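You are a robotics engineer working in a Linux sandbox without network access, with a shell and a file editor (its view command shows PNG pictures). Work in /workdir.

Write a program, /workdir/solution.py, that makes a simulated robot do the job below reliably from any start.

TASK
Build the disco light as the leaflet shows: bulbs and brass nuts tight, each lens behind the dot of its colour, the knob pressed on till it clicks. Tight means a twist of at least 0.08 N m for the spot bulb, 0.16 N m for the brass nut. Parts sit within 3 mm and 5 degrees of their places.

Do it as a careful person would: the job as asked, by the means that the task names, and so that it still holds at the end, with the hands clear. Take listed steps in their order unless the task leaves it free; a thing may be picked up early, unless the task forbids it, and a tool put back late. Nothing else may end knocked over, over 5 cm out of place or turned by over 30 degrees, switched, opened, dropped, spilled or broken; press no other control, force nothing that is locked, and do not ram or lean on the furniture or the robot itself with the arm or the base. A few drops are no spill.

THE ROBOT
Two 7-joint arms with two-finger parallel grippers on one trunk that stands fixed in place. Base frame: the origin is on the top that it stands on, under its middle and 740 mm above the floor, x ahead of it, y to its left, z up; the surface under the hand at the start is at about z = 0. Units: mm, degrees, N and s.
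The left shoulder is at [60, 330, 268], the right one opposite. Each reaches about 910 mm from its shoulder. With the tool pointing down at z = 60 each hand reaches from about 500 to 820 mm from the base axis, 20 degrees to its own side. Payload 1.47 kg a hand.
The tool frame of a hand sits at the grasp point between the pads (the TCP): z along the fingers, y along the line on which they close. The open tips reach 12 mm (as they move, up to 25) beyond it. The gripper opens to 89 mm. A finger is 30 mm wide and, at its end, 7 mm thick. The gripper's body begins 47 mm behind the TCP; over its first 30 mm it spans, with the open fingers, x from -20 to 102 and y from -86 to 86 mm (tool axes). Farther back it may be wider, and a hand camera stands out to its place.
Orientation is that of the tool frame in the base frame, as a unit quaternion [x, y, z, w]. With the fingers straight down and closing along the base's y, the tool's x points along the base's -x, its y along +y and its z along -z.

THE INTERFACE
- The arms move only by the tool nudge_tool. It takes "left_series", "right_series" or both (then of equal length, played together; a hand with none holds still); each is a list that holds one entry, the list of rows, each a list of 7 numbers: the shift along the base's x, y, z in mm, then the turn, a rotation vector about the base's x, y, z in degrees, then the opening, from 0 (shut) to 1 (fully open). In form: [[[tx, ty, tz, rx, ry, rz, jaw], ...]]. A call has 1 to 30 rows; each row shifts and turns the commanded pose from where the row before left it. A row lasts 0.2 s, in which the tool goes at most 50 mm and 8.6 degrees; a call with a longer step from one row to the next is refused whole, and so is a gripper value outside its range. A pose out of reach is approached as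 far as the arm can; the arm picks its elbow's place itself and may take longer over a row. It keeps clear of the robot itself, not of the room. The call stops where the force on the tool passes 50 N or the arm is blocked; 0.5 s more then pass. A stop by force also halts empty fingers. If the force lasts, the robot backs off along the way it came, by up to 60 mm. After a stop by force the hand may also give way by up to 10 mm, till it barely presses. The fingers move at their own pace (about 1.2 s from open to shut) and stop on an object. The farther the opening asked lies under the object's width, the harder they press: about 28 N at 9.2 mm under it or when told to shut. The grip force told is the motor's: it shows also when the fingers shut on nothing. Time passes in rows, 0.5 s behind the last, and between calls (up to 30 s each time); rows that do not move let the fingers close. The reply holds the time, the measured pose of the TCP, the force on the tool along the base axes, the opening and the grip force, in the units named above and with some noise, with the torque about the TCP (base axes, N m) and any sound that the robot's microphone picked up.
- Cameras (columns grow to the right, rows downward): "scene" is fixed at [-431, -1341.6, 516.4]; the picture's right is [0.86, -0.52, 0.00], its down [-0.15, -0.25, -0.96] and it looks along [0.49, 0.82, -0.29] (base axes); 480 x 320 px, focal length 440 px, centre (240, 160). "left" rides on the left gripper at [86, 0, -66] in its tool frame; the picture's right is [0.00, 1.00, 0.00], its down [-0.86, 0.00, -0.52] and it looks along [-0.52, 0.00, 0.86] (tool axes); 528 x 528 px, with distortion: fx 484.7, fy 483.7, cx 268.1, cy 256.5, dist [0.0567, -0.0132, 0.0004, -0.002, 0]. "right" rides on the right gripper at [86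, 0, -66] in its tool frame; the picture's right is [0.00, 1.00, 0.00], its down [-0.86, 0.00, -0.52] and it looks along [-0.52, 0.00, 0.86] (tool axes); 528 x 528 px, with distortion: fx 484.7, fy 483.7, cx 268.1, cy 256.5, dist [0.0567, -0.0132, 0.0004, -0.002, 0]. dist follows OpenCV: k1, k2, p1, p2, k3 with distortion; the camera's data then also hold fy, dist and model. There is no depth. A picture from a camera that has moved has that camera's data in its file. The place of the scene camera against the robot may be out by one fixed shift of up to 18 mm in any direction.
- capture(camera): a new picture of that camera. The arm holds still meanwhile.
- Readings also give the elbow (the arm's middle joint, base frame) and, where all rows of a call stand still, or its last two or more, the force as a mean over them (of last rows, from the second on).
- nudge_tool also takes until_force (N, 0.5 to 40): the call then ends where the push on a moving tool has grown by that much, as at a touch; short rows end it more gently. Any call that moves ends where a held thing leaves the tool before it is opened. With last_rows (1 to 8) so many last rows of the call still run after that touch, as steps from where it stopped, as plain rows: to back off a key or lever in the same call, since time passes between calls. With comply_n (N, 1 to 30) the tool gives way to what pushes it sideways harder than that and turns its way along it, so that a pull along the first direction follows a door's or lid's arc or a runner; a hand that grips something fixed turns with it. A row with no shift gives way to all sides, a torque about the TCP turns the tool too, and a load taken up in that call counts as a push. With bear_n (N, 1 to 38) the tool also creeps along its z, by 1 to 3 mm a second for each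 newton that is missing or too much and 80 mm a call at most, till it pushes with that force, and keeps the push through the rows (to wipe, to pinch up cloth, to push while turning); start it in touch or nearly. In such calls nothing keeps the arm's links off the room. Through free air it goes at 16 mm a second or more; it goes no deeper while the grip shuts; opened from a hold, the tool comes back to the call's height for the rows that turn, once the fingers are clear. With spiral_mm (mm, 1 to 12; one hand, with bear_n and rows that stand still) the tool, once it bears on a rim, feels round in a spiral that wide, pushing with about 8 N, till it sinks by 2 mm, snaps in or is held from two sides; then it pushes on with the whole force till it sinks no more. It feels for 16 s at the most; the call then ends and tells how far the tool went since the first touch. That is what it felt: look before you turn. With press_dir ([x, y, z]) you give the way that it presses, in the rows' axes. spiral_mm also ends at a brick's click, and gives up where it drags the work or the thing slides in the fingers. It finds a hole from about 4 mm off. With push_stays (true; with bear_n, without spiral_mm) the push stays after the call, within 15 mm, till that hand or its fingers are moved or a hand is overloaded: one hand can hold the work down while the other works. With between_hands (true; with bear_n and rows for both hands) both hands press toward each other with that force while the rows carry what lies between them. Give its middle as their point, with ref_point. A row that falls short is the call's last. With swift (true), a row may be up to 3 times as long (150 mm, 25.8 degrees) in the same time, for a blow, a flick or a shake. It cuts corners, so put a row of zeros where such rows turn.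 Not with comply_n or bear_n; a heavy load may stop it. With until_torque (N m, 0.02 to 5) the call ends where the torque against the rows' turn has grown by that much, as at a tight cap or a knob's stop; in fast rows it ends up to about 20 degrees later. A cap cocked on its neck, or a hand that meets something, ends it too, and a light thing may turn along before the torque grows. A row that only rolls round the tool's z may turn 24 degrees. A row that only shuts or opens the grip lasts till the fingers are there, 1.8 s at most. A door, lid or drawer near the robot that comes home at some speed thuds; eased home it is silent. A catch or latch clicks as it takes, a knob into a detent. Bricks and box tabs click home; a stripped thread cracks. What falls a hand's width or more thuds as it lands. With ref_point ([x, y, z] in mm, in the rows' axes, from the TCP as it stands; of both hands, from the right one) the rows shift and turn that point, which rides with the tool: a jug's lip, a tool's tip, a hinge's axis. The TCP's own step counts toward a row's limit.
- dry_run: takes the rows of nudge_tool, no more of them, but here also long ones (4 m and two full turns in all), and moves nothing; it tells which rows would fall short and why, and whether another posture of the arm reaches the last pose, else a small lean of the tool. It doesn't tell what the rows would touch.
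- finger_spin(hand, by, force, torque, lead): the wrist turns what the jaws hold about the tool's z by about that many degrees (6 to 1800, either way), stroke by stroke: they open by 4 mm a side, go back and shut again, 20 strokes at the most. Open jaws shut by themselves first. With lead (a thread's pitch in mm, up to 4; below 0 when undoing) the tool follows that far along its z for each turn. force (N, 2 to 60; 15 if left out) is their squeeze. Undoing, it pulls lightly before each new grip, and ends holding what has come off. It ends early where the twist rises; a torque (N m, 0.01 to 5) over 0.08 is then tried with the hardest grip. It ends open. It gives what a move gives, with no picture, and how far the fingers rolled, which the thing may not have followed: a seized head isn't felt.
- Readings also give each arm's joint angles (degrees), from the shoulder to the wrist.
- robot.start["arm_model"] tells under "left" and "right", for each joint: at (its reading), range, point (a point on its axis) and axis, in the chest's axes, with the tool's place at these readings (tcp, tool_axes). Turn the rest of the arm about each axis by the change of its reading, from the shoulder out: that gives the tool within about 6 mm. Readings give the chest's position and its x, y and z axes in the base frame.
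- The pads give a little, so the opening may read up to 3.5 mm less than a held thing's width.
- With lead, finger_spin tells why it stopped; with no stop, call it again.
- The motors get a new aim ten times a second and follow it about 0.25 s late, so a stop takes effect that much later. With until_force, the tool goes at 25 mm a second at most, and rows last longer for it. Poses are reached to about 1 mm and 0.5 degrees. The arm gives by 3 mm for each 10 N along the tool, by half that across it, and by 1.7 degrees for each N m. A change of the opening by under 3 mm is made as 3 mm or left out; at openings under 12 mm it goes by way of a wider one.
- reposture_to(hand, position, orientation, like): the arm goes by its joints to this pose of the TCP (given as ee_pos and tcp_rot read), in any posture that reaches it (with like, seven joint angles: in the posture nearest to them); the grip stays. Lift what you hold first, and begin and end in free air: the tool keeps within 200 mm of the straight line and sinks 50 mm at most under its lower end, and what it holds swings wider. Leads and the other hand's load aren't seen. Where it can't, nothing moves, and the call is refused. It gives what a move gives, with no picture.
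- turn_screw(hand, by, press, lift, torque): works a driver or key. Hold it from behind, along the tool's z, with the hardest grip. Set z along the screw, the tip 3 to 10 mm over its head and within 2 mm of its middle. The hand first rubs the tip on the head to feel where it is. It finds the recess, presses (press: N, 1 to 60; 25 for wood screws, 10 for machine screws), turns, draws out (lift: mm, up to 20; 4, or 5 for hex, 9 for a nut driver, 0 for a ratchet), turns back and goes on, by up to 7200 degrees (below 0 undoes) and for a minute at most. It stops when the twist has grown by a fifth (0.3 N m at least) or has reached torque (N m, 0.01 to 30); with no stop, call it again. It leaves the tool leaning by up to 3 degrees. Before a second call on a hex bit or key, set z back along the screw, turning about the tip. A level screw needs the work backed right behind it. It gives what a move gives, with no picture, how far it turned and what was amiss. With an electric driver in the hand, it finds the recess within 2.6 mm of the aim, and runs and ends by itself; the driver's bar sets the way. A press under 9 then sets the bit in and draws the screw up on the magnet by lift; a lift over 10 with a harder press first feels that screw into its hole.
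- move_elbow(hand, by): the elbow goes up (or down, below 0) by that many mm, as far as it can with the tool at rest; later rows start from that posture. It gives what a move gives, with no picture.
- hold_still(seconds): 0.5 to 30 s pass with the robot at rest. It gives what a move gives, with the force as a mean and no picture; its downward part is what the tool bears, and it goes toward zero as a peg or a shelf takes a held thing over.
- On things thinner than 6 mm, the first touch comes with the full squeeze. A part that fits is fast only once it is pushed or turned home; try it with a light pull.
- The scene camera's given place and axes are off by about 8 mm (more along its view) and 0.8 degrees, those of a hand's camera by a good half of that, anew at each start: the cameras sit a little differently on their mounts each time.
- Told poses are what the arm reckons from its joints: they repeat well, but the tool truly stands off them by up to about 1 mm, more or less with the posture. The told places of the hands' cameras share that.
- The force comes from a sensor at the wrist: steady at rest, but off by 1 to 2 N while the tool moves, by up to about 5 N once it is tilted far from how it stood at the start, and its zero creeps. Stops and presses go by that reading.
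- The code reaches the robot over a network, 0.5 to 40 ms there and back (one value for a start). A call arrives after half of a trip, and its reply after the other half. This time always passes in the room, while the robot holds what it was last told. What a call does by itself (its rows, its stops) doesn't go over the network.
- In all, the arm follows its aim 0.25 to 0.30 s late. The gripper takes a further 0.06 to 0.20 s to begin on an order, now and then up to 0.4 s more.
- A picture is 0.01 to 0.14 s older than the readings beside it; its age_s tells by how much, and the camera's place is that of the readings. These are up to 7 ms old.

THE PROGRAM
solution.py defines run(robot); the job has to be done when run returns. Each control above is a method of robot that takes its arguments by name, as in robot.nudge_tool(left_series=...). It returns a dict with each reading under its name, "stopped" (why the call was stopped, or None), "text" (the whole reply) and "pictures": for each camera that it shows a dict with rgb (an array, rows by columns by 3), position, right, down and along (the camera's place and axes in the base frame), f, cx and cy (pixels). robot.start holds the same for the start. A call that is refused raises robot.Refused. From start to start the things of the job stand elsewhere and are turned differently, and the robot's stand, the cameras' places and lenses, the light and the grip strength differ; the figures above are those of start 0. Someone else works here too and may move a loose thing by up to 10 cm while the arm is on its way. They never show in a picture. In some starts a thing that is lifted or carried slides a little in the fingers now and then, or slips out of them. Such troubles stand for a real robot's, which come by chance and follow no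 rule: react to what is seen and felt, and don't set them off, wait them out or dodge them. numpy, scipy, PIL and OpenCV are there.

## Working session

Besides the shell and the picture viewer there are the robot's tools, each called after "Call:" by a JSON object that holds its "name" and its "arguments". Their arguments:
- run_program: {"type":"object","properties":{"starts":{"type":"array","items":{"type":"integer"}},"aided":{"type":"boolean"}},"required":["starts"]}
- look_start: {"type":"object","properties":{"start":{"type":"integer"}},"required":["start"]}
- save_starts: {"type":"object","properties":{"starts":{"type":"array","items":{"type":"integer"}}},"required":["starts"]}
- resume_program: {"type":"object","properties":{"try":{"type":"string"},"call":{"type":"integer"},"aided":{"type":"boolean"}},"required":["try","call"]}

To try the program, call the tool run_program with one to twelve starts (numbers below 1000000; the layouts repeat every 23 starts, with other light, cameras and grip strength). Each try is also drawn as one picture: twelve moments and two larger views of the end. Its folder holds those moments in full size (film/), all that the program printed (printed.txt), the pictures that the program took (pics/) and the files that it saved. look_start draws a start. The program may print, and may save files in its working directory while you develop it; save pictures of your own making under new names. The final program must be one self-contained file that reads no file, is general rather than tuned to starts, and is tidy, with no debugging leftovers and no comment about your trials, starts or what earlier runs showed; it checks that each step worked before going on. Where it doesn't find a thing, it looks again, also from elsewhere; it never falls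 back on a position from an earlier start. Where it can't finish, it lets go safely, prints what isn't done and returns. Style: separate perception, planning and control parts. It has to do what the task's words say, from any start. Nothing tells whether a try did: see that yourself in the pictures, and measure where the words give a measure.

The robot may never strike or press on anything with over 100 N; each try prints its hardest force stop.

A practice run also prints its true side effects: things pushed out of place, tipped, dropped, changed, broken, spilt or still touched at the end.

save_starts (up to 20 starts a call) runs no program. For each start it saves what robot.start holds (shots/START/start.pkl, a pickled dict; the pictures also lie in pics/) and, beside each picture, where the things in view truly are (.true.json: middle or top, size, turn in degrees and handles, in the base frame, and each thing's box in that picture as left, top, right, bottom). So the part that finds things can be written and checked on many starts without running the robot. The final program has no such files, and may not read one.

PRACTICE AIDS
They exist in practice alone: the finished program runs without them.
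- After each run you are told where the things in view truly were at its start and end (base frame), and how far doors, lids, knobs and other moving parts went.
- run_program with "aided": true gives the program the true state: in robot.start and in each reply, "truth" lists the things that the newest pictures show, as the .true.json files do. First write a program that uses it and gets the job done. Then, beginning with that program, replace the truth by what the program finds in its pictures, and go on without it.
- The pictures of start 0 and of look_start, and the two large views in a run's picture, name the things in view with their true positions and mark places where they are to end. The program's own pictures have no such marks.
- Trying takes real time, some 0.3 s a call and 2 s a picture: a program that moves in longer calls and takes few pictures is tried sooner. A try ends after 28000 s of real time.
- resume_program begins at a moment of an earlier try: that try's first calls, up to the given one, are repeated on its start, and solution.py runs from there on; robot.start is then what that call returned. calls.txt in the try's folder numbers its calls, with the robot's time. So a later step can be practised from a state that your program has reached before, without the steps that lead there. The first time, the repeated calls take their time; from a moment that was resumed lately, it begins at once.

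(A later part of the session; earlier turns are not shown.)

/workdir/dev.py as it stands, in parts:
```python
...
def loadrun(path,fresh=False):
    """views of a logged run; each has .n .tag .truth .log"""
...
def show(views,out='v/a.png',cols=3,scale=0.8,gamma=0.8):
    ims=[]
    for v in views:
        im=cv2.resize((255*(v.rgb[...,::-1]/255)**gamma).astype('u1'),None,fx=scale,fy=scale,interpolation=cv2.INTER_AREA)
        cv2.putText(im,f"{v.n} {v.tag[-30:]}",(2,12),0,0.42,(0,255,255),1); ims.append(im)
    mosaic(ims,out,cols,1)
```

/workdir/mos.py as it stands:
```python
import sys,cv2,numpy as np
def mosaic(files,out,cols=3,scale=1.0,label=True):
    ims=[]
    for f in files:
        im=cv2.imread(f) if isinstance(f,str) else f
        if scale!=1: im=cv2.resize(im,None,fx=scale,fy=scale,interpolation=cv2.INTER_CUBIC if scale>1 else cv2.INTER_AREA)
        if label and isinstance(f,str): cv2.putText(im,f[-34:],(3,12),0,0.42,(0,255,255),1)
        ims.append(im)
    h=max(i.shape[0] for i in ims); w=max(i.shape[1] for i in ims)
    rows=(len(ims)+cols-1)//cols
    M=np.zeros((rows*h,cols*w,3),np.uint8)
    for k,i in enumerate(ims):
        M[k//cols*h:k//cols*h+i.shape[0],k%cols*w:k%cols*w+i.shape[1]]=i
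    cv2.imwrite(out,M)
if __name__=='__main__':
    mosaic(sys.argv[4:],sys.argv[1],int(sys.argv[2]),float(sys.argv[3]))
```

Call:
{"name": "run_program", "arguments": {"starts": [23,24,25,26,28,30,32,34,35,37], "aided": true}}

```text
start 23: the program ran to its end; ended at 767 s after 563 calls; force stops 0; side effects: none; picture: runs/030_start23/film.png
truly, at the start (base frame, mm): disco light case middle [256.0, -249.0, 73.0], turned -87.0 degrees; lamp barrel middle [375.0, -472.0, 38.0], turned -12.0 degrees; red lens middle [169.0, -585.0, 14.0], turned -22.0 degrees; lamp barrel middle [471.0, -552.0, 38.0], turned 29.0 degrees; green lens middle [275.0, -475.0, 14.0], turned 1.0 degrees; lamp barrel middle [371.0, -630.0, 38.0], turned 21.0 degrees; blue lens middle [283.0, -555.0, 14.0], turned -1.0 degrees; front plate middle [234.0, 118.0, 16.0], turned -78.0 degrees; spot bulb middle [112.0, 4.0, 38.0], turned 5.0 degrees; brass nut middle [168.0, -454.0, 8.0], turned -29.0 degrees; brass nut middle [159.0, -513.0, 8.0], turned -34.0 degrees; speed knob middle [139.0, -398.0, 10.0], turned 12.0 degrees; leaflet middle [527.0, -147.0, 133.0], turned -85.0 degrees; bulb block middle [118.0, -56.0, 13.0], turned -85.0 degrees
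truly, at the end (base frame, mm): disco light case middle [257.0, -249.0, 73.0], turned -87.0 degrees; lamp barrel middle [372.0, -470.0, 38.0], turned -9.0 degrees; red lens middle [181.0, -605.0, 14.0], turned -22.0 degrees; lamp barrel middle [535.0, -526.0, 38.0], turned 34.0 degrees; green lens middle [51.0, -436.0, 14.0], turned -13.0 degrees; lamp barrel middle [371.0, -630.0, 38.0], turned 21.0 degrees; blue lens middle [287.0, -563.0, 14.0], turned -1.0 degrees; front plate middle [277.0, -247.0, 131.0], turned -87.0 degrees; spot bulb middle [281.0, -323.0, 82.0], turned -107.0 degrees; brass nut middle [132.0, -542.0, 8.0], turned -81.0 degrees; brass nut middle [269.0, -113.0, 147.0], turned 76.0 degrees; speed knob middle [115.0, -504.0, 10.0], turned 7.0 degrees
DROP knob fetch>withdraw call 59 at [ 158.8 -416.1   84. ] None
    LANDED speed knob [115.0, -504.0, 10.0] tilt 0 in case [ 246. -156.] call 89
! 148 t=293.9 nudge _build>put_on>go_over>travel>swing p=[225.6, -88.5, 251.6] F=[0.3, -0.2, 0.3] w=42.5 g=0.1 q=[58, -37, -2, 146, -1, 71, 36] {'heard': 'thud'} 
DROP bulb put_on>go_over>travel>swing call 148 at [225.6 -88.5 251.6] thud
    LANDED spot bulb [215.0, -51.0, 15.0] tilt 74 in case [-200.  -30.] call 180
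DROP bulb fetch>withdraw call 193 at [ 123.9 -115.5   77.5] None
    LANDED spot bulb [123.0, -116.0, 38.0] tilt 0 in case [-141. -125.] call 226
DROP barrel fetch>withdraw call 237 at [ 375.3 -472.6   95.5] None
    LANDED lamp barrel [372.0, -470.0, 38.0] tilt 0 in case [227. 102.] call 266
   SETBACK ('the barrel is not where it was',) _build>fetch
    LANDED lamp barrel [535.0, -526.0, 38.0] tilt 0 in case [293. 262.] call 301
   SETBACK ('the barrel is not where it was',) _build>fetch
DROP blue lens fetch>withdraw call 343 at [ 282.4 -555.6   56.4] None
    LANDED blue lens [285.0, -557.0, 14.0] tilt 0 in case [309.  10.] call 373
! 388 t=560.6 nudge _build>put_on>go_over>travel>swing p=[304.3, -390.5, 214.5] F=[0.7, -0.2, 0.8] w=46.0 g=0.1 q=[-18, -46, 4, 156, 3, 69, 6] {'heard': 'thud'} 
DROP green lens put_on>go_over>travel>swing call 388 at [ 304.3 -390.5  214.5] thud
    LANDED green lens [51.0, -436.0, 14.0] tilt 180 in case [ 174. -216.] call 417
DROP red lens fetch>withdraw call 431 at [ 169.  -584.4   89.4] None
    LANDED red lens [181.0, -605.0, 14.0] tilt 0 in case [351. -96.] call 461
! 531 t=736.3 nudge _build>put_on>go_over>travel>swing p=[285.2, -428.1, 229.9] F=[0.2, -0.1, 1.4] w=27.7 g=0.0 q=[-29, -27, 2, 141, 3, 87, 6] {'heard': 'thud'} 
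DROP nut put_on>go_over>travel>swing call 531 at [ 285.2 -428.1  229.9] thud
    LANDED brass nut [132.0, -542.0, 8.0] tilt 180 in case [ 285. -142.] call 563
end cpu 78 pictures 170

start 24: the program ran to its end; ended at 736 s after 546 calls; force stops 0; side effects: none; picture: runs/030_start24/film.png
truly, at the start (base frame, mm): disco light case middle [322.0, -253.0, 73.0], turned -82.0 degrees; lamp barrel middle [358.0, -474.0, 38.0], turned -1.0 degrees; red lens middle [287.0, -665.0, 14.0], turned 18.0 degrees; lamp barrel middle [357.0, -548.0, 38.0], turned 0.0 degrees; green lens middle [275.0, -465.0, 14.0], turned 0.0 degrees; lamp barrel middle [409.0, -624.0, 38.0], turned -16.0 degrees; blue lens middle [216.0, -560.0, 14.0], turned 6.0 degrees; front plate middle [406.0, 106.0, 16.0], turned -117.0 degrees; spot bulb middle [118.0, 84.0, 38.0], turned 12.0 degrees; spot bulb middle [130.0, 25.0, 38.0], turned 12.0 degrees; spot bulb middle [143.0, -34.0, 38.0], turned 12.0 degrees; brass nut middle [94.0, -418.0, 8.0], turned 10.0 degrees; brass nut middle [144.0, -559.0, 8.0], turned 0.0 degrees; speed knob middle [214.0, -487.0, 10.0], turned 4.0 degrees; leaflet middle [543.0, -295.0, 133.0], turned -87.0 degrees; plate rest middle [406.0, 106.0, 7.0], turned -117.0 degrees
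truly, at the end (base frame, mm): disco light case middle [322.0, -253.0, 73.0], turned -82.0 degrees; lamp barrel middle [358.0, -478.0, 38.0], turned 23.0 degrees; red lens middle [302.0, -665.0, 14.0], turned 22.0 degrees; lamp barrel middle [343.0, -251.0, 88.0], turned 105.0 degrees; green lens middle [275.0, -465.0, 14.0], turned 0.0 degrees; lamp barrel middle [353.0, -325.0, 88.0], turned 2.0 degrees; blue lens middle [353.0, -325.0, 132.0], turned 70.0 degrees; front plate middle [405.0, 105.0, 16.0], turned -116.0 degrees; spot bulb middle [332.0, -176.0, 91.0], turned -18.0 degrees; spot bulb middle [144.0, -32.0, 38.0], turned 21.0 degrees; brass nut middle [242.0, -527.0, 8.0], turned 36.0 degrees; speed knob middle [223.0, -492.0, 10.0], turned 3.0 degrees
DROP knob fetch>withdraw call 59 at [ 222.7 -492.9   97.7] None
    LANDED speed knob [223.0, -492.0, 10.0] tilt 0 in case [ 223. -131.] call 86
DROP bulb fetch>withdraw call 101 at [144.1 -33.9 178.3] None
    LANDED spot bulb [144.0, -32.0, 38.0] tilt 8 in case [-244. -148.] call 130
DROP bulb put_on>descend>feel call 193 at [ 332.6 -176.1  183.8] None
    LANDED spot bulb [332.0, -176.0, 91.0] tilt 0 in case [-76.  19.] call 223
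DROP barrel fetch>withdraw call 280 at [ 358.4 -474.9   77.1] None
    LANDED lamp barrel [359.0, -474.0, 38.0] tilt 0 in case [223.   5.] call 311
DROP green lens fetch>withdraw call 344 at [ 275.1 -465.6   42.3] None
    LANDED green lens [275.0, -465.0, 14.0] tilt 0 in case [202. -77.] call 375
DROP red lens fetch>withdraw call 386 at [ 287.3 -665.4   58.9] None
    LANDED red lens [302.0, -665.0, 14.0] tilt 0 in case [404. -77.] call 415
DROP front plate fetch>withdraw call 430 at [406.8 104.9  71.4] None
    LANDED front plate [405.0, 105.0, 16.0] tilt 0 in case [-345.  130.] call 463
! 478 t=668.1 nudge _build>put_on>go_over>travel>swing p=[278.6, -496.5, 181.6] F=[-0.1, 0.1, -0.6] w=27.6 g=0.1 q=[-42, -37, 5, 157, 3, 60, 8] {'heard': 'thud'} 
DROP nut put_on>go_over>travel>swing call 478 at [ 278.6 -496.5  181.6] thud
    LANDED brass nut [242.0, -527.0, 8.0] tilt 0 in case [ 259. -118.] call 504
! 519 t=711.6 nudge _build>put_on>go_over>travel>swing p=[387.1, -429.1, 246.1] F=[0.9, -0.4, -1.5] w=27.6 g=0.2 q=[-26, 5, 8, 109, 2, 102, 5] {'heard': 'thud'} 
DROP nut put_on>go_over>travel>swing call 519 at [ 387.1 -429.1  246.1] thud
    LANDED brass nut [365.0, -472.0, 8.0] tilt 180 in case [222.  12.] call 546
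end cpu 79 pictures 165

start 25: the program ran to its end; ended at 789 s after 566 calls; force stops 0; side effects: none; picture: runs/030_start25/film.png
truly, at the start (base frame, mm): disco light case middle [324.0, -247.0, 73.0], turned -88.0 degrees; lamp barrel middle [454.0, -453.0, 38.0], turned -20.0 degrees; red lens middle [272.0, -653.0, 14.0], turned 20.0 degrees; lamp barrel middle [462.0, -558.0, 38.0], turned 15.0 degrees; green lens middle [309.0, -449.0, 14.0], turned 7.0 degrees; lamp barrel middle [387.0, -640.0, 38.0], turned 7.0 degrees; blue lens middle [336.0, -530.0, 14.0], turned 14.0 degrees; front plate middle [286.0, 125.0, 16.0], turned -82.0 degrees; spot bulb middle [132.0, 38.0, 38.0], turned -8.0 degrees; spot bulb middle [124.0, -21.0, 38.0], turned -8.0 degrees; spot bulb middle [115.0, -80.0, 38.0], turned -8.0 degrees; brass nut middle [126.0, -412.0, 8.0], turned 7.0 degrees; brass nut middle [177.0, -615.0, 8.0], turned -30.0 degrees; speed knob middle [244.0, -457.0, 10.0], turned 11.0 degrees; leaflet middle [581.0, -133.0, 133.0], turned -80.0 degrees; plate rest middle [286.0, 125.0, 7.0], turned -82.0 degrees
truly, at the end (base frame, mm): disco light case middle [324.0, -247.0, 73.0], turned -88.0 degrees; lamp barrel middle [498.0, -367.0, 26.0], turned 176.0 degrees; red lens middle [300.0, -628.0, 14.0], turned 25.0 degrees; lamp barrel middle [462.0, -558.0, 38.0], turned 15.0 degrees; green lens middle [415.0, -260.0, 14.0], turned -140.0 degrees; lamp barrel middle [347.0, -321.0, 88.0], turned 23.0 degrees; blue lens middle [347.0, -322.0, 132.0], turned 53.0 degrees; front plate middle [286.0, 126.0, 16.0], turned -82.0 degrees; spot bulb middle [132.0, 38.0, 38.0], turned -6.0 degrees; spot bulb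 middle [341.0, -171.0, 82.0], turned -2.0 degrees; spot bulb middle [115.0, -81.0, 38.0], turned -6.0 degrees; brass nut middle [349.0, -381.0, 147.0], turned 60.0 degrees; brass nut middle [338.0, -111.0, 147.0], turned 70.0 degrees; speed knob middle [248.0, -456.0, 10.0], turned 13.0 degrees; leaflet middle [581.0, -133.0, 133.0], turned -80.0 degrees
DROP knob fetch>withdraw call 56 at [ 244.2 -457.4   44.8] None
    LANDED speed knob [248.0, -456.0, 10.0] tilt 0 in case [206. -84.] call 86
DROP bulb fetch>withdraw call 101 at [132.1  37.7 152.5] None
    LANDED spot bulb [132.0, 38.0, 38.0] tilt 0 in case [-292. -180.] call 133
DROP bulb fetch>withdraw call 148 at [115.6 -81.  110.5] None
    LANDED spot bulb [115.0, -81.0, 38.0] tilt 0 in case [-174. -202.] call 180
DROP barrel fetch>withdraw call 259 at [ 461.8 -557.5  117.2] None
    LANDED lamp barrel [462.0, -558.0, 38.0] tilt 0 in case [317. 126.] call 290
! 305 t=486.9 nudge _build>put_on>go_over>travel>swing p=[380.5, -211.7, 263.9] F=[0.7, -0.1, -0.1] w=55.9 g=0.1 q=[11, -27, 8, 136, 4, 70, 9] {'heard': 'thud'} 
DROP barrel put_on>go_over>travel>swing call 305 at [ 380.5 -211.7  263.9] thud
    LANDED lamp barrel [498.0, -367.0, 26.0] tilt 90 in case [127. 170.] call 334
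DROP blue lens put_on>descend>feel call 351 at [ 346.5 -321.1  246.7] None
    LANDED blue lens [347.0, -322.0, 132.0] tilt 0 in case [76. 20.] call 379
! 394 t=585.3 nudge _build>put_on>go_over>travel>swing p=[350.0, -278.7, 278.9] F=[0.4, -0.1, 0.2] w=45.6 g=0.0 q=[1, -37, 7, 141, 4, 76, 22] {'heard': 'thud'} 
DROP green lens put_on>go_over>travel>swing call 394 at [ 350.  -278.7  278.9] thud
    LANDED green lens [415.0, -260.0, 14.0] tilt 180 in case [17. 91.] call 425
DROP red lens fetch>withdraw call 437 at [ 272.1 -652.7  130.6] None
    LANDED red lens [300.0, -628.0, 14.0] tilt 0 in case [380. -39.] call 465
   SETBACK ('the case is not where it was',) _build>put_on
    LANDED front plate [286.0, 126.0, 16.0] tilt 0 in case [-374.  -23.] call 520
end cpu 76 pictures 166

start 26: the program ran to its end; ended at 735 s after 594 calls; force stops 0; side effects: none; picture: runs/030_start26/film.png
truly, at the start (base frame, mm): disco light case middle [335.0, -248.0, 73.0], turned -81.0 degrees; lamp barrel middle [373.0, -465.0, 38.0], turned 17.0 degrees; red lens middle [300.0, -618.0, 14.0], turned -3.0 degrees; lamp barrel middle [426.0, -569.0, 38.0], turned 1.0 degrees; green lens middle [184.0, -345.0, 14.0], turned 15.0 degrees; lamp barrel middle [377.0, -645.0, 38.0], turned -20.0 degrees; blue lens middle [280.0, -510.0, 14.0], turned 3.0 degrees; front plate middle [374.0, 116.0, 16.0], turned -82.0 degrees; spot bulb middle [157.0, 53.0, 38.0], turned 17.0 degrees; brass nut middle [112.0, -447.0, 8.0], turned -31.0 degrees; brass nut middle [126.0, -512.0, 8.0], turned 22.0 degrees; speed knob middle [241.0, -450.0, 10.0], turned 20.0 degrees; leaflet middle [569.0, -179.0, 133.0], turned -94.0 degrees; plate rest middle [374.0,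 116.0, 7.0], turned -82.0 degrees; bulb block middle [175.0, -5.0, 13.0], turned -73.0 degrees
truly, at the end (base frame, mm): disco light case middle [335.0, -248.0, 73.0], turned -81.0 degrees; lamp barrel middle [343.0, -171.0, 88.0], turned 76.0 degrees; red lens middle [285.0, -637.0, 14.0], turned -10.0 degrees; lamp barrel middle [356.0, -244.0, 88.0], turned 87.0 degrees; green lens middle [300.0, -257.0, 64.0], turned 10.0 degrees; lamp barrel middle [367.0, -320.0, 88.0], turned 6.0 degrees; blue lens middle [320.0, -559.0, 14.0], turned -4.0 degrees; front plate middle [355.0, -246.0, 131.0], turned -80.0 degrees; spot bulb middle [287.0, -35.0, 15.0], turned 32.0 degrees; brass nut middle [160.0, -465.0, 8.0], turned -72.0 degrees; brass nut middle [129.0, -518.0, 8.0], turned 24.0 degrees; speed knob middle [256.0, -404.0, 11.0], turned -87.0 degrees
! 60 t=110.0 nudge _build>put_on>go_over>travel>swing p=[312.8, -321.7, 182.6] F=[0.0, 0.2, 0.5] w=25.3 g=0.1 q=[-5, -33, 5, 153, 5, 70, 7] {'heard': 'thud'} 
DROP knob put_on>go_over>travel>swing call 60 at [ 312.8 -321.7  182.6] thud
    LANDED speed knob [256.0, -404.0, 11.0] tilt 90 in case [ 141. -104.] call 91
! 109 t=169.3 nudge _build>put_on>go_over>travel>swing p=[310.3, -71.9, 247.7] F=[-0.3, 0.1, 0.2] w=43.1 g=0.1 q=[48, -22, -1, 136, -1, 66, -5] {'heard': 'thud'} 
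DROP bulb put_on>go_over>travel>swing call 109 at [310.3 -71.9 247.7] thud
    LANDED spot bulb [287.0, -35.0, 15.0] tilt 74 in case [-218.  -13.] call 137
   hold bulb call 157 [-0.  -0.  -2.7  0.  -0.  -0. ]
DROP bulb put_on>descend>feel call 159 at [ 355.7 -244.3  191.6] None
    LANDED spot bulb [355.0, -245.0, 91.0] tilt 0 in case [ 0. 20.] call 188
DROP bulb fetch>withdraw call 201 at [192.  -62.2  82. ] None
    LANDED spot bulb [192.0, -62.0, 38.0] tilt 0 in case [-207. -111.] call 232
! 275 t=362.4 nudge _build>put_on>descend>feel p=[355.2, -244.9, 208.1] F=[-0.1, 0.0, 0.6] w=55.7 g=0.0 q=[16, -31, 0, 149, 0, 62, -38] {'heard': 'thud'} 
DROP barrel put_on>descend>feel call 275 at [ 355.2 -244.9  208.1] thud
DROP barrel put_on>descend>feel call 326 at [ 342.9 -170.8  247. ] None
    LANDED lamp barrel [343.0, -171.0, 88.0] tilt 0 in case [-75.  20.] call 356
   SETBACK ('the blue lens is not where it was',) _build>fetch
    LANDED blue lens [320.0, -559.0, 14.0] tilt 0 in case [304. -67.] call 387
DROP green lens put_on>go_over>travel>swing call 402 at [ 390.4 -247.5  246.8] None
    LANDED green lens [351.0, -291.0, 139.0] tilt 17 in case [45.  8.] call 431
DROP red lens fetch>withdraw call 443 at [ 300.2 -617.5  112.2] None
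    LANDED red lens [285.0, -637.0, 14.0] tilt 0 in case [ 375. -114.] call 473
   hold front plate call 499 [ 0.   -0.   -1.93 -0.   -0.   -0.  ]
   hold front plate call 504 [-0.    0.    1.56 -0.    0.    0.  ]
DROP nut fetch>withdraw call 522 at [ 127.9 -516.5   62.5] None
    LANDED brass nut [129.0, -518.0, 8.0] tilt 0 in case [ 232. -248.] call 553
! 565 t=709.7 nudge _build>fetch>withdraw>move p=[130.7, -489.3, 121.6] F=[1.0, 0.9, 1.8] w=27.9 g=0.1 q=[-67, -26, 1, 160, 0, 74, 0] {'heard': 'thud'} 
DROP nut fetch>withdraw call 565 at [ 130.7 -489.3  121.6] thud
    LANDED brass nut [160.0, -465.0, 8.0] tilt 180 in case [ 184. -208.] call 594
end cpu 80 pictures 185

start 28: the program ran to its end; ended at 676 s after 538 calls; force stops 0; side effects: chaser green on the floor; picture: runs/030_start28/film.png
truly, at the start (base frame, mm): disco light case middle [317.0, -252.0, 73.0], turned -79.0 degrees; lamp barrel middle [401.0, -469.0, 38.0], turned -6.0 degrees; red lens middle [234.0, -669.0, 14.0], turned 33.0 degrees; lamp barrel middle [372.0, -552.0, 38.0], turned 16.0 degrees; green lens middle [162.0, -375.0, 14.0], turned 26.0 degrees; lamp barrel middle [462.0, -641.0, 38.0], turned 9.0 degrees; blue lens middle [286.0, -499.0, 14.0], turned 11.0 degrees; front plate middle [437.0, 100.0, 16.0], turned -84.0 degrees; spot bulb middle [122.0, 92.0, 38.0], turned 16.0 degrees; spot bulb middle [138.0, 34.0, 38.0], turned 16.0 degrees; spot bulb middle [154.0, -24.0, 38.0], turned 16.0 degrees; brass nut middle [169.0, -512.0, 8.0], turned 34.0 degrees; brass nut middle [179.0, -576.0, 8.0], turned 2.0 degrees; speed knob middle [199.0, -454.0, 10.0], turned 20.0 degrees; plate rest middle [437.0, 100.0, 7.0], turned -84.0 degrees
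truly, at the end (base frame, mm): disco light case middle [317.0, -252.0, 73.0], turned -79.0 degrees; lamp barrel middle [322.0, -174.0, 88.0], turned 57.0 degrees; red lens middle [323.0, -173.0, 132.0], turned 122.0 degrees; lamp barrel middle [351.0, -321.0, 88.0], turned 36.0 degrees; lamp barrel middle [488.0, -734.0, 26.0], turned 4.0 degrees; blue lens middle [351.0, -320.0, 132.0], turned 44.0 degrees; front plate middle [438.0, 101.0, 16.0], turned -84.0 degrees; spot bulb middle [138.0, 33.0, 38.0], turned 17.0 degrees; spot bulb middle [241.0, 151.0, 32.0], turned 18.0 degrees; brass nut middle [146.0, -536.0, 12.0], turned 102.0 degrees
uild>put_on>descend>feel p=[293.0, -293.9, 173.8] F=[0.2, -0.2, -0.4] w=25.0 g=0.0 q=[9, -36, 0, 156, 0, 70, -2] {'heard': 'thud, thud'} 
DROP knob put_on>descend>feel call 63 at [ 293.  -293.9  173.8] thud, thud
    LANDED speed knob [468.0, -280.0, 11.0] tilt 92 in case [ 56. 143.] call 94
DROP bulb fetch>withdraw call 108 at [138.2  32.6 114.3] None
    LANDED spot bulb [138.0, 33.0, 38.0] tilt 0 in case [-314. -121.] call 141
! 158 t=225.1 nudge _build>put_on>go_over>travel>swing p=[275.9, -115.7, 249.0] F=[-0.1, 0.2, 0.0] w=43.2 g=0.1 q=[50, -34, -4, 144, -2, 70, -3] {'heard': 'thud'} 
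DROP bulb put_on>go_over>travel>swing call 158 at [ 275.9 -115.7  249. ] thud
    LANDED spot bulb [241.0, 151.0, 32.0] tilt 180 in case [-410.    3.] call 190
! 208 t=283.5 nudge _build>put_on>go_over>travel>swing p=[263.6, -27.3, 235.7] F=[0.3, 0.0, 0.0] w=42.2 g=0.1 q=[58, -20, -1, 136, -1, 64, -4] {'heard': 'thud'} 
DROP bulb put_on>go_over>travel>swing call 208 at [263.6 -27.3 235.7] thud
    LANDED spot bulb [285.0, -69.0, 15.0] tilt 74 in case [-186.    4.] call 239
! 277 t=366.6 nudge _build>put_on>go_over>travel>swing p=[453.1, -401.6, 257.8] F=[0.3, -0.2, 0.0] w=56.0 g=0.0 q=[-12, -15, 2, 127, 1, 67, -10] {'heard': 'thud'} 
DROP barrel put_on>go_over>travel>swing call 277 at [ 453.1 -401.6  257.8] thud
    LANDED lamp barrel [488.0, -734.0, 26.0] tilt 90 in case [507.  76.] call 307
DROP green lens put_on>go_over>travel>swing call 374 at [ 377.5 -282.8  234.6] None
! 375 t=483.5 nudge _build>put_on>go_over>travel>swing p=[378.3, -283.0, 280.1] F=[0.0, -0.1, -0.4] w=45.4 g=0.1 q=[-2, -2, 4, 110, 8, 105, 14] {'heard': 'thud, thud'} 
    LANDED green lens [-345.0, -145.0, -718.0] tilt 114 in case [-232. -629.] call 404
    LANDED green lens [-372.0, -168.0, -718.0] tilt 114 in case [-214. -660.] call 404
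    LANDED green lens [-424.0, -88.0, -718.0] tilt 115 in case [-303. -695.] call 404
    LANDED green lens [-391.0, -106.0, -726.0] tilt 180 in case [-279. -666.] call 404
DROP front plate fetch>withdraw call 438 at [436.8  99.8  91.6] None
    LANDED front plate [438.0, 101.0, 16.0] tilt 0 in case [-323.  187.] call 472
! 509 t=645.0 nudge _build>fetch>withdraw>move p=[178.2, -527.4, 144.7] F=[0.4, 0.2, 0.2] w=12.8 g=0.0 q=[-58, -35, -2, 161, -1, 64, 0]  stopped in row 3 (right hand): the held thing left the tool; the commanded pose is now the measured one
    LANDED brass nut [146.0, -536.0, 12.0] tilt 90 in case [ 246. -222.] call 538
end cpu 78 pictures 156

start 30: the program ran to its end; ended at 854 s after 593 calls; force stops 0; side effects: none; picture: runs/030_start30/film.png
truly, at the start (base frame, mm): disco light case middle [303.0, -187.0, 73.0], turned -55.0 degrees; lamp barrel middle [520.0, -282.0, 38.0], turned 15.0 degrees; red lens middle [598.0, -427.0, 14.0], turned 15.0 degrees; lamp barrel middle [608.0, -315.0, 38.0], turned 24.0 degrees; green lens middle [450.0, -345.0, 14.0], turned 51.0 degrees; lamp barrel middle [695.0, -385.0, 38.0], turned 40.0 degrees; blue lens middle [423.0, -435.0, 14.0], turned 26.0 degrees; front plate middle [62.0, 84.0, 16.0], turned -47.0 degrees; spot bulb middle [50.0, -170.0, 38.0], turned 62.0 degrees; spot bulb middle [103.0, -199.0, 38.0], turned 62.0 degrees; brass nut middle [285.0, -431.0, 8.0], turned 32.0 degrees; brass nut middle [521.0, -492.0, 8.0], turned 48.0 degrees; speed knob middle [377.0, -389.0, 10.0], turned 9.0 degrees; leaflet middle [506.0, -23.0, 133.0], turned -48.0 degrees
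truly, at the end (base frame, mm): disco light case middle [303.0, -187.0, 73.0], turned -55.0 degrees; lamp barrel middle [501.0, -313.0, 26.0], turned 34.0 degrees; red lens middle [594.0, -429.0, 14.0], turned 16.0 degrees; lamp barrel middle [610.0, -314.0, 38.0], turned 25.0 degrees; green lens middle [321.0, -175.0, 129.0], turned 93.0 degrees; lamp barrel middle [363.0, -237.0, 88.0], turned 49.0 degrees; blue lens middle [363.0, -237.0, 132.0], turned 57.0 degrees; front plate middle [62.0, 84.0, 16.0], turned -47.0 degrees; spot bulb middle [319.0, -175.0, 82.0], turned -34.0 degrees; spot bulb middle [107.0, -184.0, 58.0], turned 58.0 degrees; brass nut middle [332.0, -319.0, 58.0], turned 52.0 degrees; brass nut middle [397.0, -286.0, 147.0], turned 77.0 degrees; speed knob middle [290.0, -242.0, 63.0], turned 40.0 degrees; leaflet middle [506.0, -23.0, 133.0], turned -48.0 degrees; filter packet middle [205.0, 460.0, 15.0], turned -40.0 degrees; bulb block middle [50.0, -170.0, 13.0], turned -28.0 degrees
 -158.] call 207
! 226 t=423.7 nudge _build>put_on>descend>feel p=[362.7, -236.4, 241.3] F=[-0.1, 0.8, -0.4] w=56.0 g=0.0 q=[16, -31, 1, 143, 0, 68, 12] {'heard': 'thud'} 
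DROP barrel put_on>descend>feel call 226 at [ 362.7 -236.4  241.3] thud
    LANDED lamp barrel [363.0, -236.0, 88.0] tilt 0 in case [75. 21.] call 254
! 267 t=472.1 nudge _build>fetch>withdraw>move p=[607.3, -314.3, 162.9] F=[0.0, 0.1, -0.1] w=56.3 g=0.0 q=[1, 18, 1, 105, 0, 57, 0] {'heard': 'thud'} 
DROP barrel fetch>withdraw call 267 at [ 607.3 -314.3  162.9] thud
    LANDED lamp barrel [609.0, -314.0, 38.0] tilt 0 in case [281. 176.] call 295
! 311 t=519.2 nudge _build>put_on>go_over>travel>swing p=[461.7, -208.5, 224.8] F=[0.0, 0.3, -0.1] w=55.6 g=0.1 q=[-2, -9, 19, 127, 2, 62, 1] {'heard': 'thud'} 
DROP barrel put_on>go_over>travel>swing call 311 at [ 461.7 -208.5  224.8] thud
    LANDED lamp barrel [501.0, -313.0, 26.0] tilt 90 in case [218.  88.] call 341
DROP blue lens put_on>descend>feel call 357 at [ 362.9 -236.4  214.5] None
    LANDED blue lens [364.0, -237.0, 132.0] tilt 0 in case [77. 21.] call 387
! 407 t=620.9 nudge _build>put_on>descend>feel p=[319.4, -174.9, 249.2] F=[-0.3, 0.5, -0.2] w=46.5 g=0.0 q=[30, -35, 1, 144, 0, 70, -5] {'heard': 'thud'} 
DROP green lens put_on>descend>feel call 407 at [ 319.4 -174.9  249.2] thud
    LANDED green lens [321.0, -174.0, 129.0] tilt 0 in case [ 0. 22.] call 441
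DROP red lens fetch>withdraw call 453 at [ 598.  -426.2   88.2] None
    LANDED red lens [594.0, -429.0, 14.0] tilt 0 in case [366.  97.] call 484
489 reposture_to _build>fetch>go_over>travel>swing REFUSED it found no way there; nothing moved {'hand': 'right', 'position': [24.721058974757696, 124.74777926646061, 225.234753829798], 'like': [94.46506901362663, -2.2589015908596943, 0.001957719613897459, 120.02502057768162, -0.002156402609845299, 62.23476395173779, -38.112975549486066], 'orientation': [0.4020430667697936, 0.9156207579900859, 0.0
   SETBACK ('the robot refused a move: it found no way there; nothing moved',) _build>fetch>go_over>travel>swing
   SETBACK ('the hand was stopped on its way',) _build>fetch>go_over>travel>swing>move
! 540 t=795.4 nudge _build>put_on>go_over>travel>swing p=[336.5, -271.7, 201.0] F=[-0.1, -0.3, -0.1] w=26.9 g=0.0 q=[5, -37, 6, 154, 4, 63, 10] {'heard': 'thud'} 
DROP nut put_on>go_over>travel>swing call 540 at [ 336.5 -271.7  201. ] thud
    LANDED brass nut [332.0, -319.0, 58.0] tilt 0 in case [125. -53.] call 570
end cpu 139 pictures 173

start 32: the program ran to its end; ended at 923 s after 621 calls; force stops 0; side effects: none; picture: runs/030_start32/film.png
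truly, at the start (base frame, mm): disco light case middle [297.0, -248.0, 73.0], turned -87.0 degrees; lamp barrel middle [365.0, -475.0, 38.0], turned -2.0 degrees; red lens middle [199.0, -659.0, 14.0], turned 14.0 degrees; lamp barrel middle [445.0, -555.0, 38.0], turned -23.0 degrees; green lens middle [281.0, -476.0, 14.0], turned -4.0 degrees; lamp barrel middle [362.0, -653.0, 38.0], turned 30.0 degrees; blue lens middle [221.0, -566.0, 14.0], turned -15.0 degrees; front plate middle [365.0, 97.0, 16.0], turned -108.0 degrees; spot bulb middle [156.0, 73.0, 38.0], turned -15.0 degrees; spot bulb middle [140.0, 15.0, 38.0], turned -15.0 degrees; spot bulb middle [124.0, -43.0, 38.0], turned -15.0 degrees; brass nut middle [135.0, -444.0, 8.0], turned -35.0 degrees; brass nut middle [343.0, -584.0, 8.0], turned -7.0 degrees; speed knob middle [212.0, -456.0, 10.0], turned 37.0 degrees; plate rest middle [365.0, 97.0, 7.0], turned -108.0 degrees; bulb block middle [140.0, 15.0, 13.0], turned -105.0 degrees
truly, at the end (base frame, mm): disco light case middle [297.0, -247.0, 73.0], turned -87.0 degrees; lamp barrel middle [317.0, -247.0, 88.0], turned 57.0 degrees; red lens middle [313.0, -172.0, 132.0], turned 112.0 degrees; lamp barrel middle [438.0, -623.0, 38.0], turned -22.0 degrees; green lens middle [317.0, -247.0, 132.0], turned 47.0 degrees; lamp barrel middle [313.0, -172.0, 88.0], turned 125.0 degrees; blue lens middle [217.0, -563.0, 14.0], turned -10.0 degrees; front plate middle [322.0, -245.0, 146.0], turned -87.0 degrees; spot bulb middle [157.0, 72.0, 38.0], turned -16.0 degrees; spot bulb middle [322.0, -321.0, 82.0], turned -85.0 degrees; brass nut middle [135.0, -447.0, 8.0], turned -36.0 degrees; brass nut middle [343.0, -585.0, 8.0], turned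 -6.0 degrees; speed knob middle [280.0, -416.0, 10.0], turned -97.0 degrees
DROP knob fetch>withdraw call 59 at [ 220.1 -463.3  106.6] None
    LANDED speed knob [280.0, -416.0, 10.0] tilt 180 in case [166. -27.] call 86
DROP bulb fetch>withdraw call 144 at [156.2  71.5  98.8] None
    LANDED spot bulb [157.0, 73.0, 38.0] tilt 0 in case [-328. -121.] call 179
   SETBACK ('the barrel is not where it was',) _build>fetch
    LANDED lamp barrel [438.0, -623.0, 38.0] tilt 0 in case [382. 119.] call 261
DROP blue lens fetch>withdraw call 326 at [ 220.8 -565.1   45.3] None
    LANDED blue lens [217.0, -563.0, 14.0] tilt 0 in case [309. -98.] call 358
DROP green lens put_on>set_down>descend>feel call 380 at [ 316.7 -246.9  153. ] None
    LANDED green lens [318.0, -247.0, 132.0] tilt 0 in case [-0. 21.] call 412
DROP red lens put_on>set_down>descend>feel call 433 at [ 312.2 -172.2  167.3] None
    LANDED red lens [313.0, -172.0, 132.0] tilt 0 in case [-75.  20.] call 467
DROP front plate put_on>descend>feel call 489 at [ 317.3 -249.1  211.9] None
    LANDED front plate [322.0, -245.0, 146.0] tilt 35 in case [-3. 25.] call 519
   SETBACK ('the case is not where it was',) _build>put_on
    LANDED brass nut [343.0, -585.0, 8.0] tilt 0 in case [338.  26.] call 573
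   SETBACK ('the case is not where it was',) _build>put_on
    LANDED brass nut [135.0, -447.0, 8.0] tilt 0 in case [ 188. -174.] call 621
end cpu 79 pictures 170

start 34: the program ran to its end; ended at 806 s after 566 calls; force stops 0; side effects: none; picture: runs/030_start34/film.png
truly, at the start (base frame, mm): disco light case middle [308.0, -190.0, 73.0], turned -40.0 degrees; lamp barrel middle [526.0, -282.0, 38.0], turned 44.0 degrees; red lens middle [499.0, -508.0, 14.0], turned 57.0 degrees; lamp barrel middle [577.0, -359.0, 38.0], turned 45.0 degrees; green lens middle [449.0, -341.0, 14.0], turned 51.0 degrees; lamp barrel middle [658.0, -319.0, 38.0], turned 48.0 degrees; blue lens middle [532.0, -429.0, 14.0], turned 50.0 degrees; front plate middle [101.0, 104.0, 16.0], turned -56.0 degrees; spot bulb middle [9.0, -143.0, 38.0], turned 53.0 degrees; spot bulb middle [57.0, -179.0, 38.0], turned 53.0 degrees; spot bulb middle [105.0, -215.0, 38.0], turned 53.0 degrees; brass nut middle [312.0, -472.0, 8.0], turned 37.0 degrees; brass nut middle [414.0, -487.0, 8.0], turned 39.0 degrees; speed knob middle [296.0, -397.0, 10.0], turned 54.0 degrees; leaflet middle [558.0, -7.0, 133.0], turned -29.0 degrees
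truly, at the end (base frame, mm): disco light case middle [308.0, -190.0, 73.0], turned -40.0 degrees; lamp barrel middle [320.0, -175.0, 88.0], turned 41.0 degrees; red lens middle [494.0, -517.0, 14.0], turned 54.0 degrees; lamp barrel middle [630.0, -345.0, 26.0], turned 172.0 degrees; green lens middle [241.0, -364.0, 14.0], turned 30.0 degrees; lamp barrel middle [378.0, -223.0, 88.0], turned 67.0 degrees; blue lens middle [528.0, -465.0, 14.0], turned 39.0 degrees; front plate middle [102.0, 105.0, 16.0], turned -56.0 degrees; spot bulb middle [9.0, -143.0, 38.0], turned 51.0 degrees; spot bulb middle [320.0, -175.0, 82.0], turned -32.0 degrees; spot bulb middle [263.0, -127.0, 91.0], turned 40.0 degrees; brass nut middle [216.0, -89.0, 147.0], turned 117.0 degrees; brass nut middle [424.0, -261.0, 147.0], turned 69.0 degrees; speed knob middle [309.0, -247.0, 63.0], turned 87.0 degrees; leaflet middle [558.0, -7.0, 133.0], turned -29.0 degrees; filter packet middle [205.0, 460.0, 15.0], turned -40.0 degrees
DROP knob put_on>descend>feel call 59 at [ 309.6 -246.5  172.7] None
    LANDED speed knob [310.0, -247.0, 63.0] tilt 0 in case [ 38. -42.] call 90
DROP bulb fetch>withdraw call 105 at [   9.5 -143.5   87.2] None
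    LANDED spot bulb [9.0, -142.0, 38.0] tilt 0 in case [-261. -154.] call 139
DROP bulb put_on>descend>feel call 208 at [ 267.  -121.7  156.2] None
    LANDED spot bulb [263.0, -127.0, 91.0] tilt 0 in case [-75.  20.] call 239
! 281 t=477.1 nudge _build>put_on>descend>feel p=[320.4, -174.9, 242.0] F=[0.2, 0.6, 0.0] w=55.5 g=0.0 q=[31, -34, -1, 145, 0, 69, 26] {'heard': 'thud'} 
DROP barrel put_on>descend>feel call 281 at [ 320.4 -174.9  242. ] thud
! 331 t=534.4 nudge _build>put_on>go_over>travel>swing p=[514.7, -264.1, 229.5] F=[0.0, 0.8, -0.4] w=56.0 g=0.1 q=[2, -2, 6, 119, 0, 63, 10] {'heard': 'thud'} 
DROP barrel put_on>go_over>travel>swing call 331 at [ 514.7 -264.1  229.5] thud
    LANDED lamp barrel [630.0, -345.0, 26.0] tilt 90 in case [347.  86.] call 363
   SETBACK ('the blue lens is not where it was',) _build>fetch
    LANDED blue lens [528.0, -465.0, 14.0] tilt 0 in case [345. -71.] call 395
! 412 t=625.3 nudge _build>put_on>go_over>travel>swing p=[377.2, -221.6, 234.6] F=[0.1, 0.6, -0.1] w=45.5 g=0.1 q=[12, -27, 6, 142, 3, 65, 15] {'heard': 'thud'} 
DROP green lens put_on>go_over>travel>swing call 412 at [ 377.2 -221.6  234.6] thud
    LANDED green lens [241.0, -364.0, 14.0] tilt 0 in case [  59. -176.] call 439
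   SETBACK ('the red lens is not where it was',) _build>fetch
    LANDED red lens [494.0, -517.0, 14.0] tilt 0 in case [ 352. -133.] call 472
DROP front plate fetch>withdraw call 487 at [101.5 104.3  93.9] None
    LANDED front plate [102.0, 105.0, 16.0] tilt 0 in case [-347.   97.] call 519
end cpu 96 pictures 163

start 35: the program ran to its end; ended at 832 s after 645 calls; force stops 0; side effects: none; picture: runs/030_start35/film.png
truly, at the start (base frame, mm): disco light case middle [330.0, -146.0, 73.0], turned -45.0 degrees; lamp barrel middle [544.0, -201.0, 38.0], turned 46.0 degrees; red lens middle [574.0, -516.0, 14.0], turned 18.0 degrees; lamp barrel middle [610.0, -303.0, 38.0], turned 62.0 degrees; green lens middle [302.0, -346.0, 14.0], turned 44.0 degrees; lamp barrel middle [632.0, -422.0, 38.0], turned 36.0 degrees; blue lens middle [348.0, -405.0, 14.0], turned 52.0 degrees; front plate middle [131.0, 121.0, 16.0], turned -40.0 degrees; spot bulb middle [41.0, -131.0, 38.0], turned 60.0 degrees; spot bulb middle [93.0, -161.0, 38.0], turned 60.0 degrees; spot bulb middle [146.0, -191.0, 38.0], turned 60.0 degrees; brass nut middle [372.0, -465.0, 8.0], turned 59.0 degrees; brass nut middle [415.0, -490.0, 8.0], turned 37.0 degrees; speed knob middle [438.0, -375.0, 10.0], turned 78.0 degrees; leaflet middle [653.0, -35.0, 133.0], turned -44.0 degrees; plate rest middle [131.0, 121.0, 7.0], turned -40.0 degrees
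truly, at the end (base frame, mm): disco light case middle [330.0, -146.0, 73.0], turned -45.0 degrees; lamp barrel middle [545.0, -200.0, 38.0], turned 48.0 degrees; red lens middle [550.0, -493.0, 14.0], turned -48.0 degrees; lamp barrel middle [308.0, -115.0, 81.0], turned 97.0 degrees; green lens middle [299.0, -396.0, 14.0], turned 126.0 degrees; lamp barrel middle [632.0, -422.0, 38.0], turned 35.0 degrees; blue lens middle [354.0, -406.0, 14.0], turned 49.0 degrees; front plate middle [212.0, -109.0, 52.0], turned 72.0 degrees; spot bulb middle [42.0, -119.0, 58.0], turned 61.0 degrees; spot bulb middle [65.0, -199.0, 27.0], turned -145.0 degrees; spot bulb middle [520.0, -59.0, 15.0], turned -35.0 degrees; brass nut middle [435.0, -345.0, 8.0], turned 55.0 degrees; brass nut middle [249.0, -36.0, 147.0], turned 122.0 degrees; speed knob middle [439.0, -375.0, 10.0], turned 71.0 degrees; filter packet middle [205.0, 460.0, 15.0], turned -40.0 degrees
] F=[-0.1, 0.0, -0.1] w=43.2 g=0.0 q=[96, -52, 2, 153, -4, 84, -64] {'heard': 'thud'} 
DROP bulb put_on>go_over>travel>swing call 105 at [  48.6 -119.1  253.8] thud
    LANDED spot bulb [42.0, -119.0, 58.0] tilt 0 in case [-222. -185.] call 135
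DROP bulb put_on>descend>feel call 156 at [ 356.  -125.2  187.7] None
    LANDED spot bulb [356.0, -124.0, 96.0] tilt 0 in case [ 2. 34.] call 188
DROP bulb fetch>withdraw call 203 at [  94.5 -154.7  133.7] None
    LANDED spot bulb [65.0, -199.0, 27.0] tilt 110 in case [-150. -225.] call 235
DROP barrel fetch>withdraw call 245 at [ 631.  -422.4   86.6] None
    LANDED lamp barrel [632.0, -422.0, 38.0] tilt 0 in case [408.  20.] call 275
! 294 t=395.1 nudge _build>put_on>descend>feel p=[344.6, -132.3, 215.7] F=[0.0, 0.1, -0.2] w=55.6 g=0.1 q=[34, -23, 0, 142, 0, 61, 5] {'heard': 'thud'} 
DROP barrel put_on>descend>feel call 294 at [ 344.6 -132.3  215.7] thud
    LANDED lamp barrel [311.0, -112.0, 82.0] tilt 100 in case [-38.  11.] call 327
   hold barrel call 353 [-2.72 -0.    1.42  0.    0.78 -0.  ]
   SETBACK ('the hand was stopped on its way',) _build>put_on>withdraw>move
    LANDED lamp barrel [545.0, -200.0, 38.0] tilt 0 in case [190. 115.] call 395
DROP blue lens fetch>withdraw call 408 at [ 347.3 -405.4  105.2] None
    LANDED blue lens [349.0, -403.0, 14.0] tilt 0 in case [ 195. -167.] call 441
! 455 t=609.3 nudge _build>fetch>withdraw>move p=[301.3, -345.8, 138.8] F=[0.0, 0.3, -0.6] w=45.6 g=0.0 q=[-4, -43, 0, 168, 0, 55, 0] {'heard': 'thud'} 
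DROP green lens fetch>withdraw call 455 at [ 301.3 -345.8  138.8] thud
    LANDED green lens [299.0, -396.0, 14.0] tilt 0 in case [ 155. -198.] call 485
! 500 t=655.3 nudge _build>put_on>go_over>travel>swing p=[543.0, -313.1, 203.8] F=[0.1, 0.3, -0.2] w=45.6 g=0.0 q=[-2, 4, 4, 116, 0, 60, 11] {'heard': 'thud'} 
DROP red lens put_on>go_over>travel>swing call 500 at [ 543.  -313.1  203.8] thud
    LANDED red lens [550.0, -493.0, 14.0] tilt 0 in case [401. -88.] call 530
DROP front plate put_on>go_over>travel>swing call 547 at [ 223.  -193.2  280. ] None
    LANDED front plate [212.0, -109.0, 52.0] tilt 0 in case [-110.  -57.] call 577
! 614 t=796.7 nudge _build>put_on>go_over>travel>swing p=[442.5, -268.4, 249.0] F=[-0.2, 0.2, -0.9] w=27.6 g=0.1 q=[2, -17, 6, 130, 2, 66, 10] {'heard': 'thud'} 
DROP nut put_on>go_over>travel>swing call 614 at [ 442.5 -268.4  249. ] thud
    LANDED brass nut [435.0, -345.0, 8.0] tilt 0 in case [215. -66.] call 645
end cpu 94 pictures 196

start 37: the program ran to its end; ended at 664 s after 568 calls; force stops 0; side effects: none; picture: runs/030_start37/film.png
truly, at the start (base frame, mm): disco light case middle [303.0, -253.0, 73.0], turned -93.0 degrees; lamp barrel middle [455.0, -368.0, 38.0], turned 0.0 degrees; red lens middle [242.0, -634.0, 14.0], turned -17.0 degrees; lamp barrel middle [388.0, -546.0, 38.0], turned -15.0 degrees; green lens middle [175.0, -364.0, 14.0], turned 28.0 degrees; lamp barrel middle [351.0, -641.0, 38.0], turned -26.0 degrees; blue lens middle [396.0, -459.0, 14.0], turned 9.0 degrees; front plate middle [363.0, 96.0, 16.0], turned -92.0 degrees; spot bulb middle [143.0, 80.0, 38.0], turned 38.0 degrees; spot bulb middle [180.0, 32.0, 38.0], turned 38.0 degrees; spot bulb middle [217.0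, -15.0, 38.0], turned 38.0 degrees; brass nut middle [120.0, -496.0, 8.0], turned -3.0 degrees; brass nut middle [179.0, -622.0, 8.0], turned 17.0 degrees; speed knob middle [300.0, -454.0, 10.0], turned -30.0 degrees; leaflet middle [620.0, -160.0, 133.0], turned -95.0 degrees; plate rest middle [363.0, 96.0, 7.0], turned -92.0 degrees
truly, at the end (base frame, mm): 
DROP knob fetch>withdraw call 59 at [ 300.6 -462.3   90.8] None
    LANDED speed knob [315.0, -469.0, 10.0] tilt 0 in case [214.  21.] call 90
DROP bulb fetch>withdraw call 104 at [143.6  79.2 165.4] None
    LANDED spot bulb [143.0, 79.0, 38.0] tilt 0 in case [-326. -174.] call 134
DROP bulb fetch>withdraw call 149 at [218.2 -15.7 140.2] None
    LANDED spot bulb [216.0, -15.0, 38.0] tilt 0 in case [-235.  -97.] call 179
DROP bulb put_on>descend>feel call 201 at [ 326.2 -178.8  154.2] None
    LANDED spot bulb [327.0, -179.0, 91.0] tilt 0 in case [-76.  21.] call 233
! 249 t=324.3 nudge _build>put_on>go_over>travel>swing p=[379.6, -439.4, 237.8] F=[0.0, -0.3, 0.0] w=55.9 g=0.0 q=[-25, -26, 5, 140, 3, 66, 4] {'heard': 'thud'} 
DROP barrel put_on>go_over>travel>swing call 249 at [ 379.6 -439.4  237.8] thud
   SETBACK ('the barrel is not where it was',) _build>fetch
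   SETBACK ('the barrel is not where it was',) _build>fetch
   SETBACK ('the blue lens is not where it was',) _build>fetch
! 388 t=464.8 nudge _build>put_on>descend>feel p=[356.7, -247.2, 239.1] F=[-0.2, -0.2, -0.4] w=46.4 g=0.1 q=[14, -8, 0, 123, 1, 92, 2] {'heard': 'thud'} 
DROP green lens put_on>descend>feel call 388 at [ 356.7 -247.2  239.1] thud
   SETBACK ('the red lens is not where it was',) _build>fetch
! 472 t=554.9 nudge _build>put_on>go_over>travel>swing p=[370.8, -166.1, 277.7] F=[-0.3, -0.1, 0.0] w=62.1 g=0.0 q=[33, -25, -4, 133, -2, 72, -58] {'heard': 'thud'} 
DROP front plate put_on>go_over>travel>swing call 472 at [ 370.8 -166.1  277.7] thud
DROP nut fetch>withdraw call 515 at [ 179.2 -622.8   78.3] None
end cpu 76 pictures 186
```

```bash
cd /workdir
grep -B4 -A4 "REFUSED" runs/030_start30/spy.txt | cut -c1-420 | tail -9; echo; grep -n "SETBACK" runs/030_start37/spy.txt | sed -n 4,7p | cut -c1-150; python3 - <<'E'
exec(open('dev.py').read())
V,cam=loadrun('030_start37')
i=[k for k,v in enumerate(V) if not v.truth][0]; print(V[i].n,V[i].tag,[len(v.truth) for v in V[i-4:i+8]])
show([V[i-3],V[i+1],V[i+2]],scale=0.6)
E
```

```text
485 t=705.8 nudge _build>fetch>open_to p=[351.4, -746.7, 400.7] F=[-0.6, 0.3, -0.1] w=67.5 g=0.0 q=[-56, -14, 1, 114, 0, 53, 0]  
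486 t=729.3 repos _build>fetch>go_over>travel>swing p=[398.9, -437.6, 351.9] F=[-0.1, 0.3, -0.2] w=67.5 g=0.1 q=[-19, -35, 1, 132, 0, 69, -40]  
487 t=730.9 repos _build>fetch>go_over>travel>swing p=[257.2, -258.8, 279.3] F=[-0.1, 0.1, -0.4] w=67.5 g=0.1 q=[21, -56, 0, 150, 0, 86, -79]  
488 t=732.5 repos _build>fetch>go_over>travel>swing p=[238.3, -52.6, 282.4] F=[-0.4, 0.4, -0.3] w=67.5 g=0.1 q=[56, -29, 1, 135, 0, 74, -59]  
489 reposture_to _build>fetch>go_over>travel>swing REFUSED it found no way there; nothing moved {'hand': 'right', 'position': [24.721058974757696, 124.74777926646061, 225.234753829798], 'like': [94.46506901362663, -2.2589015908596943, 0.001957719613897459, 120.02502057768162, -0.002156402609845299, 62.23476395173779, -38.112975549486066], 'orientation': [0.4020430667697936, 0.9156207579900859, 0.0, 0.0]}
   SETBACK ('the robot refused a move: it found no way there; nothing moved',) _build>fetch>go_over>travel>swing
490 t=733.4 nudge _build>fetch>go_over>travel>swing>move p=[217.2, -16.0, 277.7] F=[-0.2, 0.4, -0.3] w=67.5 g=0.0 q=[58, -25, 4, 133, 2, 72, -57]  
491 t=734.4 nudge _build>fetch>go_over>travel>swing>move p=[190.0, 18.9, 269.7] F=[-0.5, 0.6, -0.4] w=67.5 g=0.0 q=[61, -21, 8, 130, 3, 70, -55]  
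492 t=735.3 nudge _build>fetch>go_over>travel>swing>move p=[156.6, 52.5, 262.2] F=[-0.3, 0.6, -0.3] w=67.5 g=0.2 q=[63, -16, 12, 128, 3, 68, -52]  

212:   SETBACK ('the bulb slipped out of the fingers',) _build>put_on>descend>feel
262:   SETBACK ('the barrel slipped out of the fingers',) _build>put_on>go_over>travel>swing
296:   SETBACK ('the barrel is not where it was',) _build>fetch
328:   SETBACK ('the barrel is not where it was',) _build>fetch
254 _build>look_from [14, 16, 16, 16, 0, 0, 0, 0, 0, 0, 0, 0]
```

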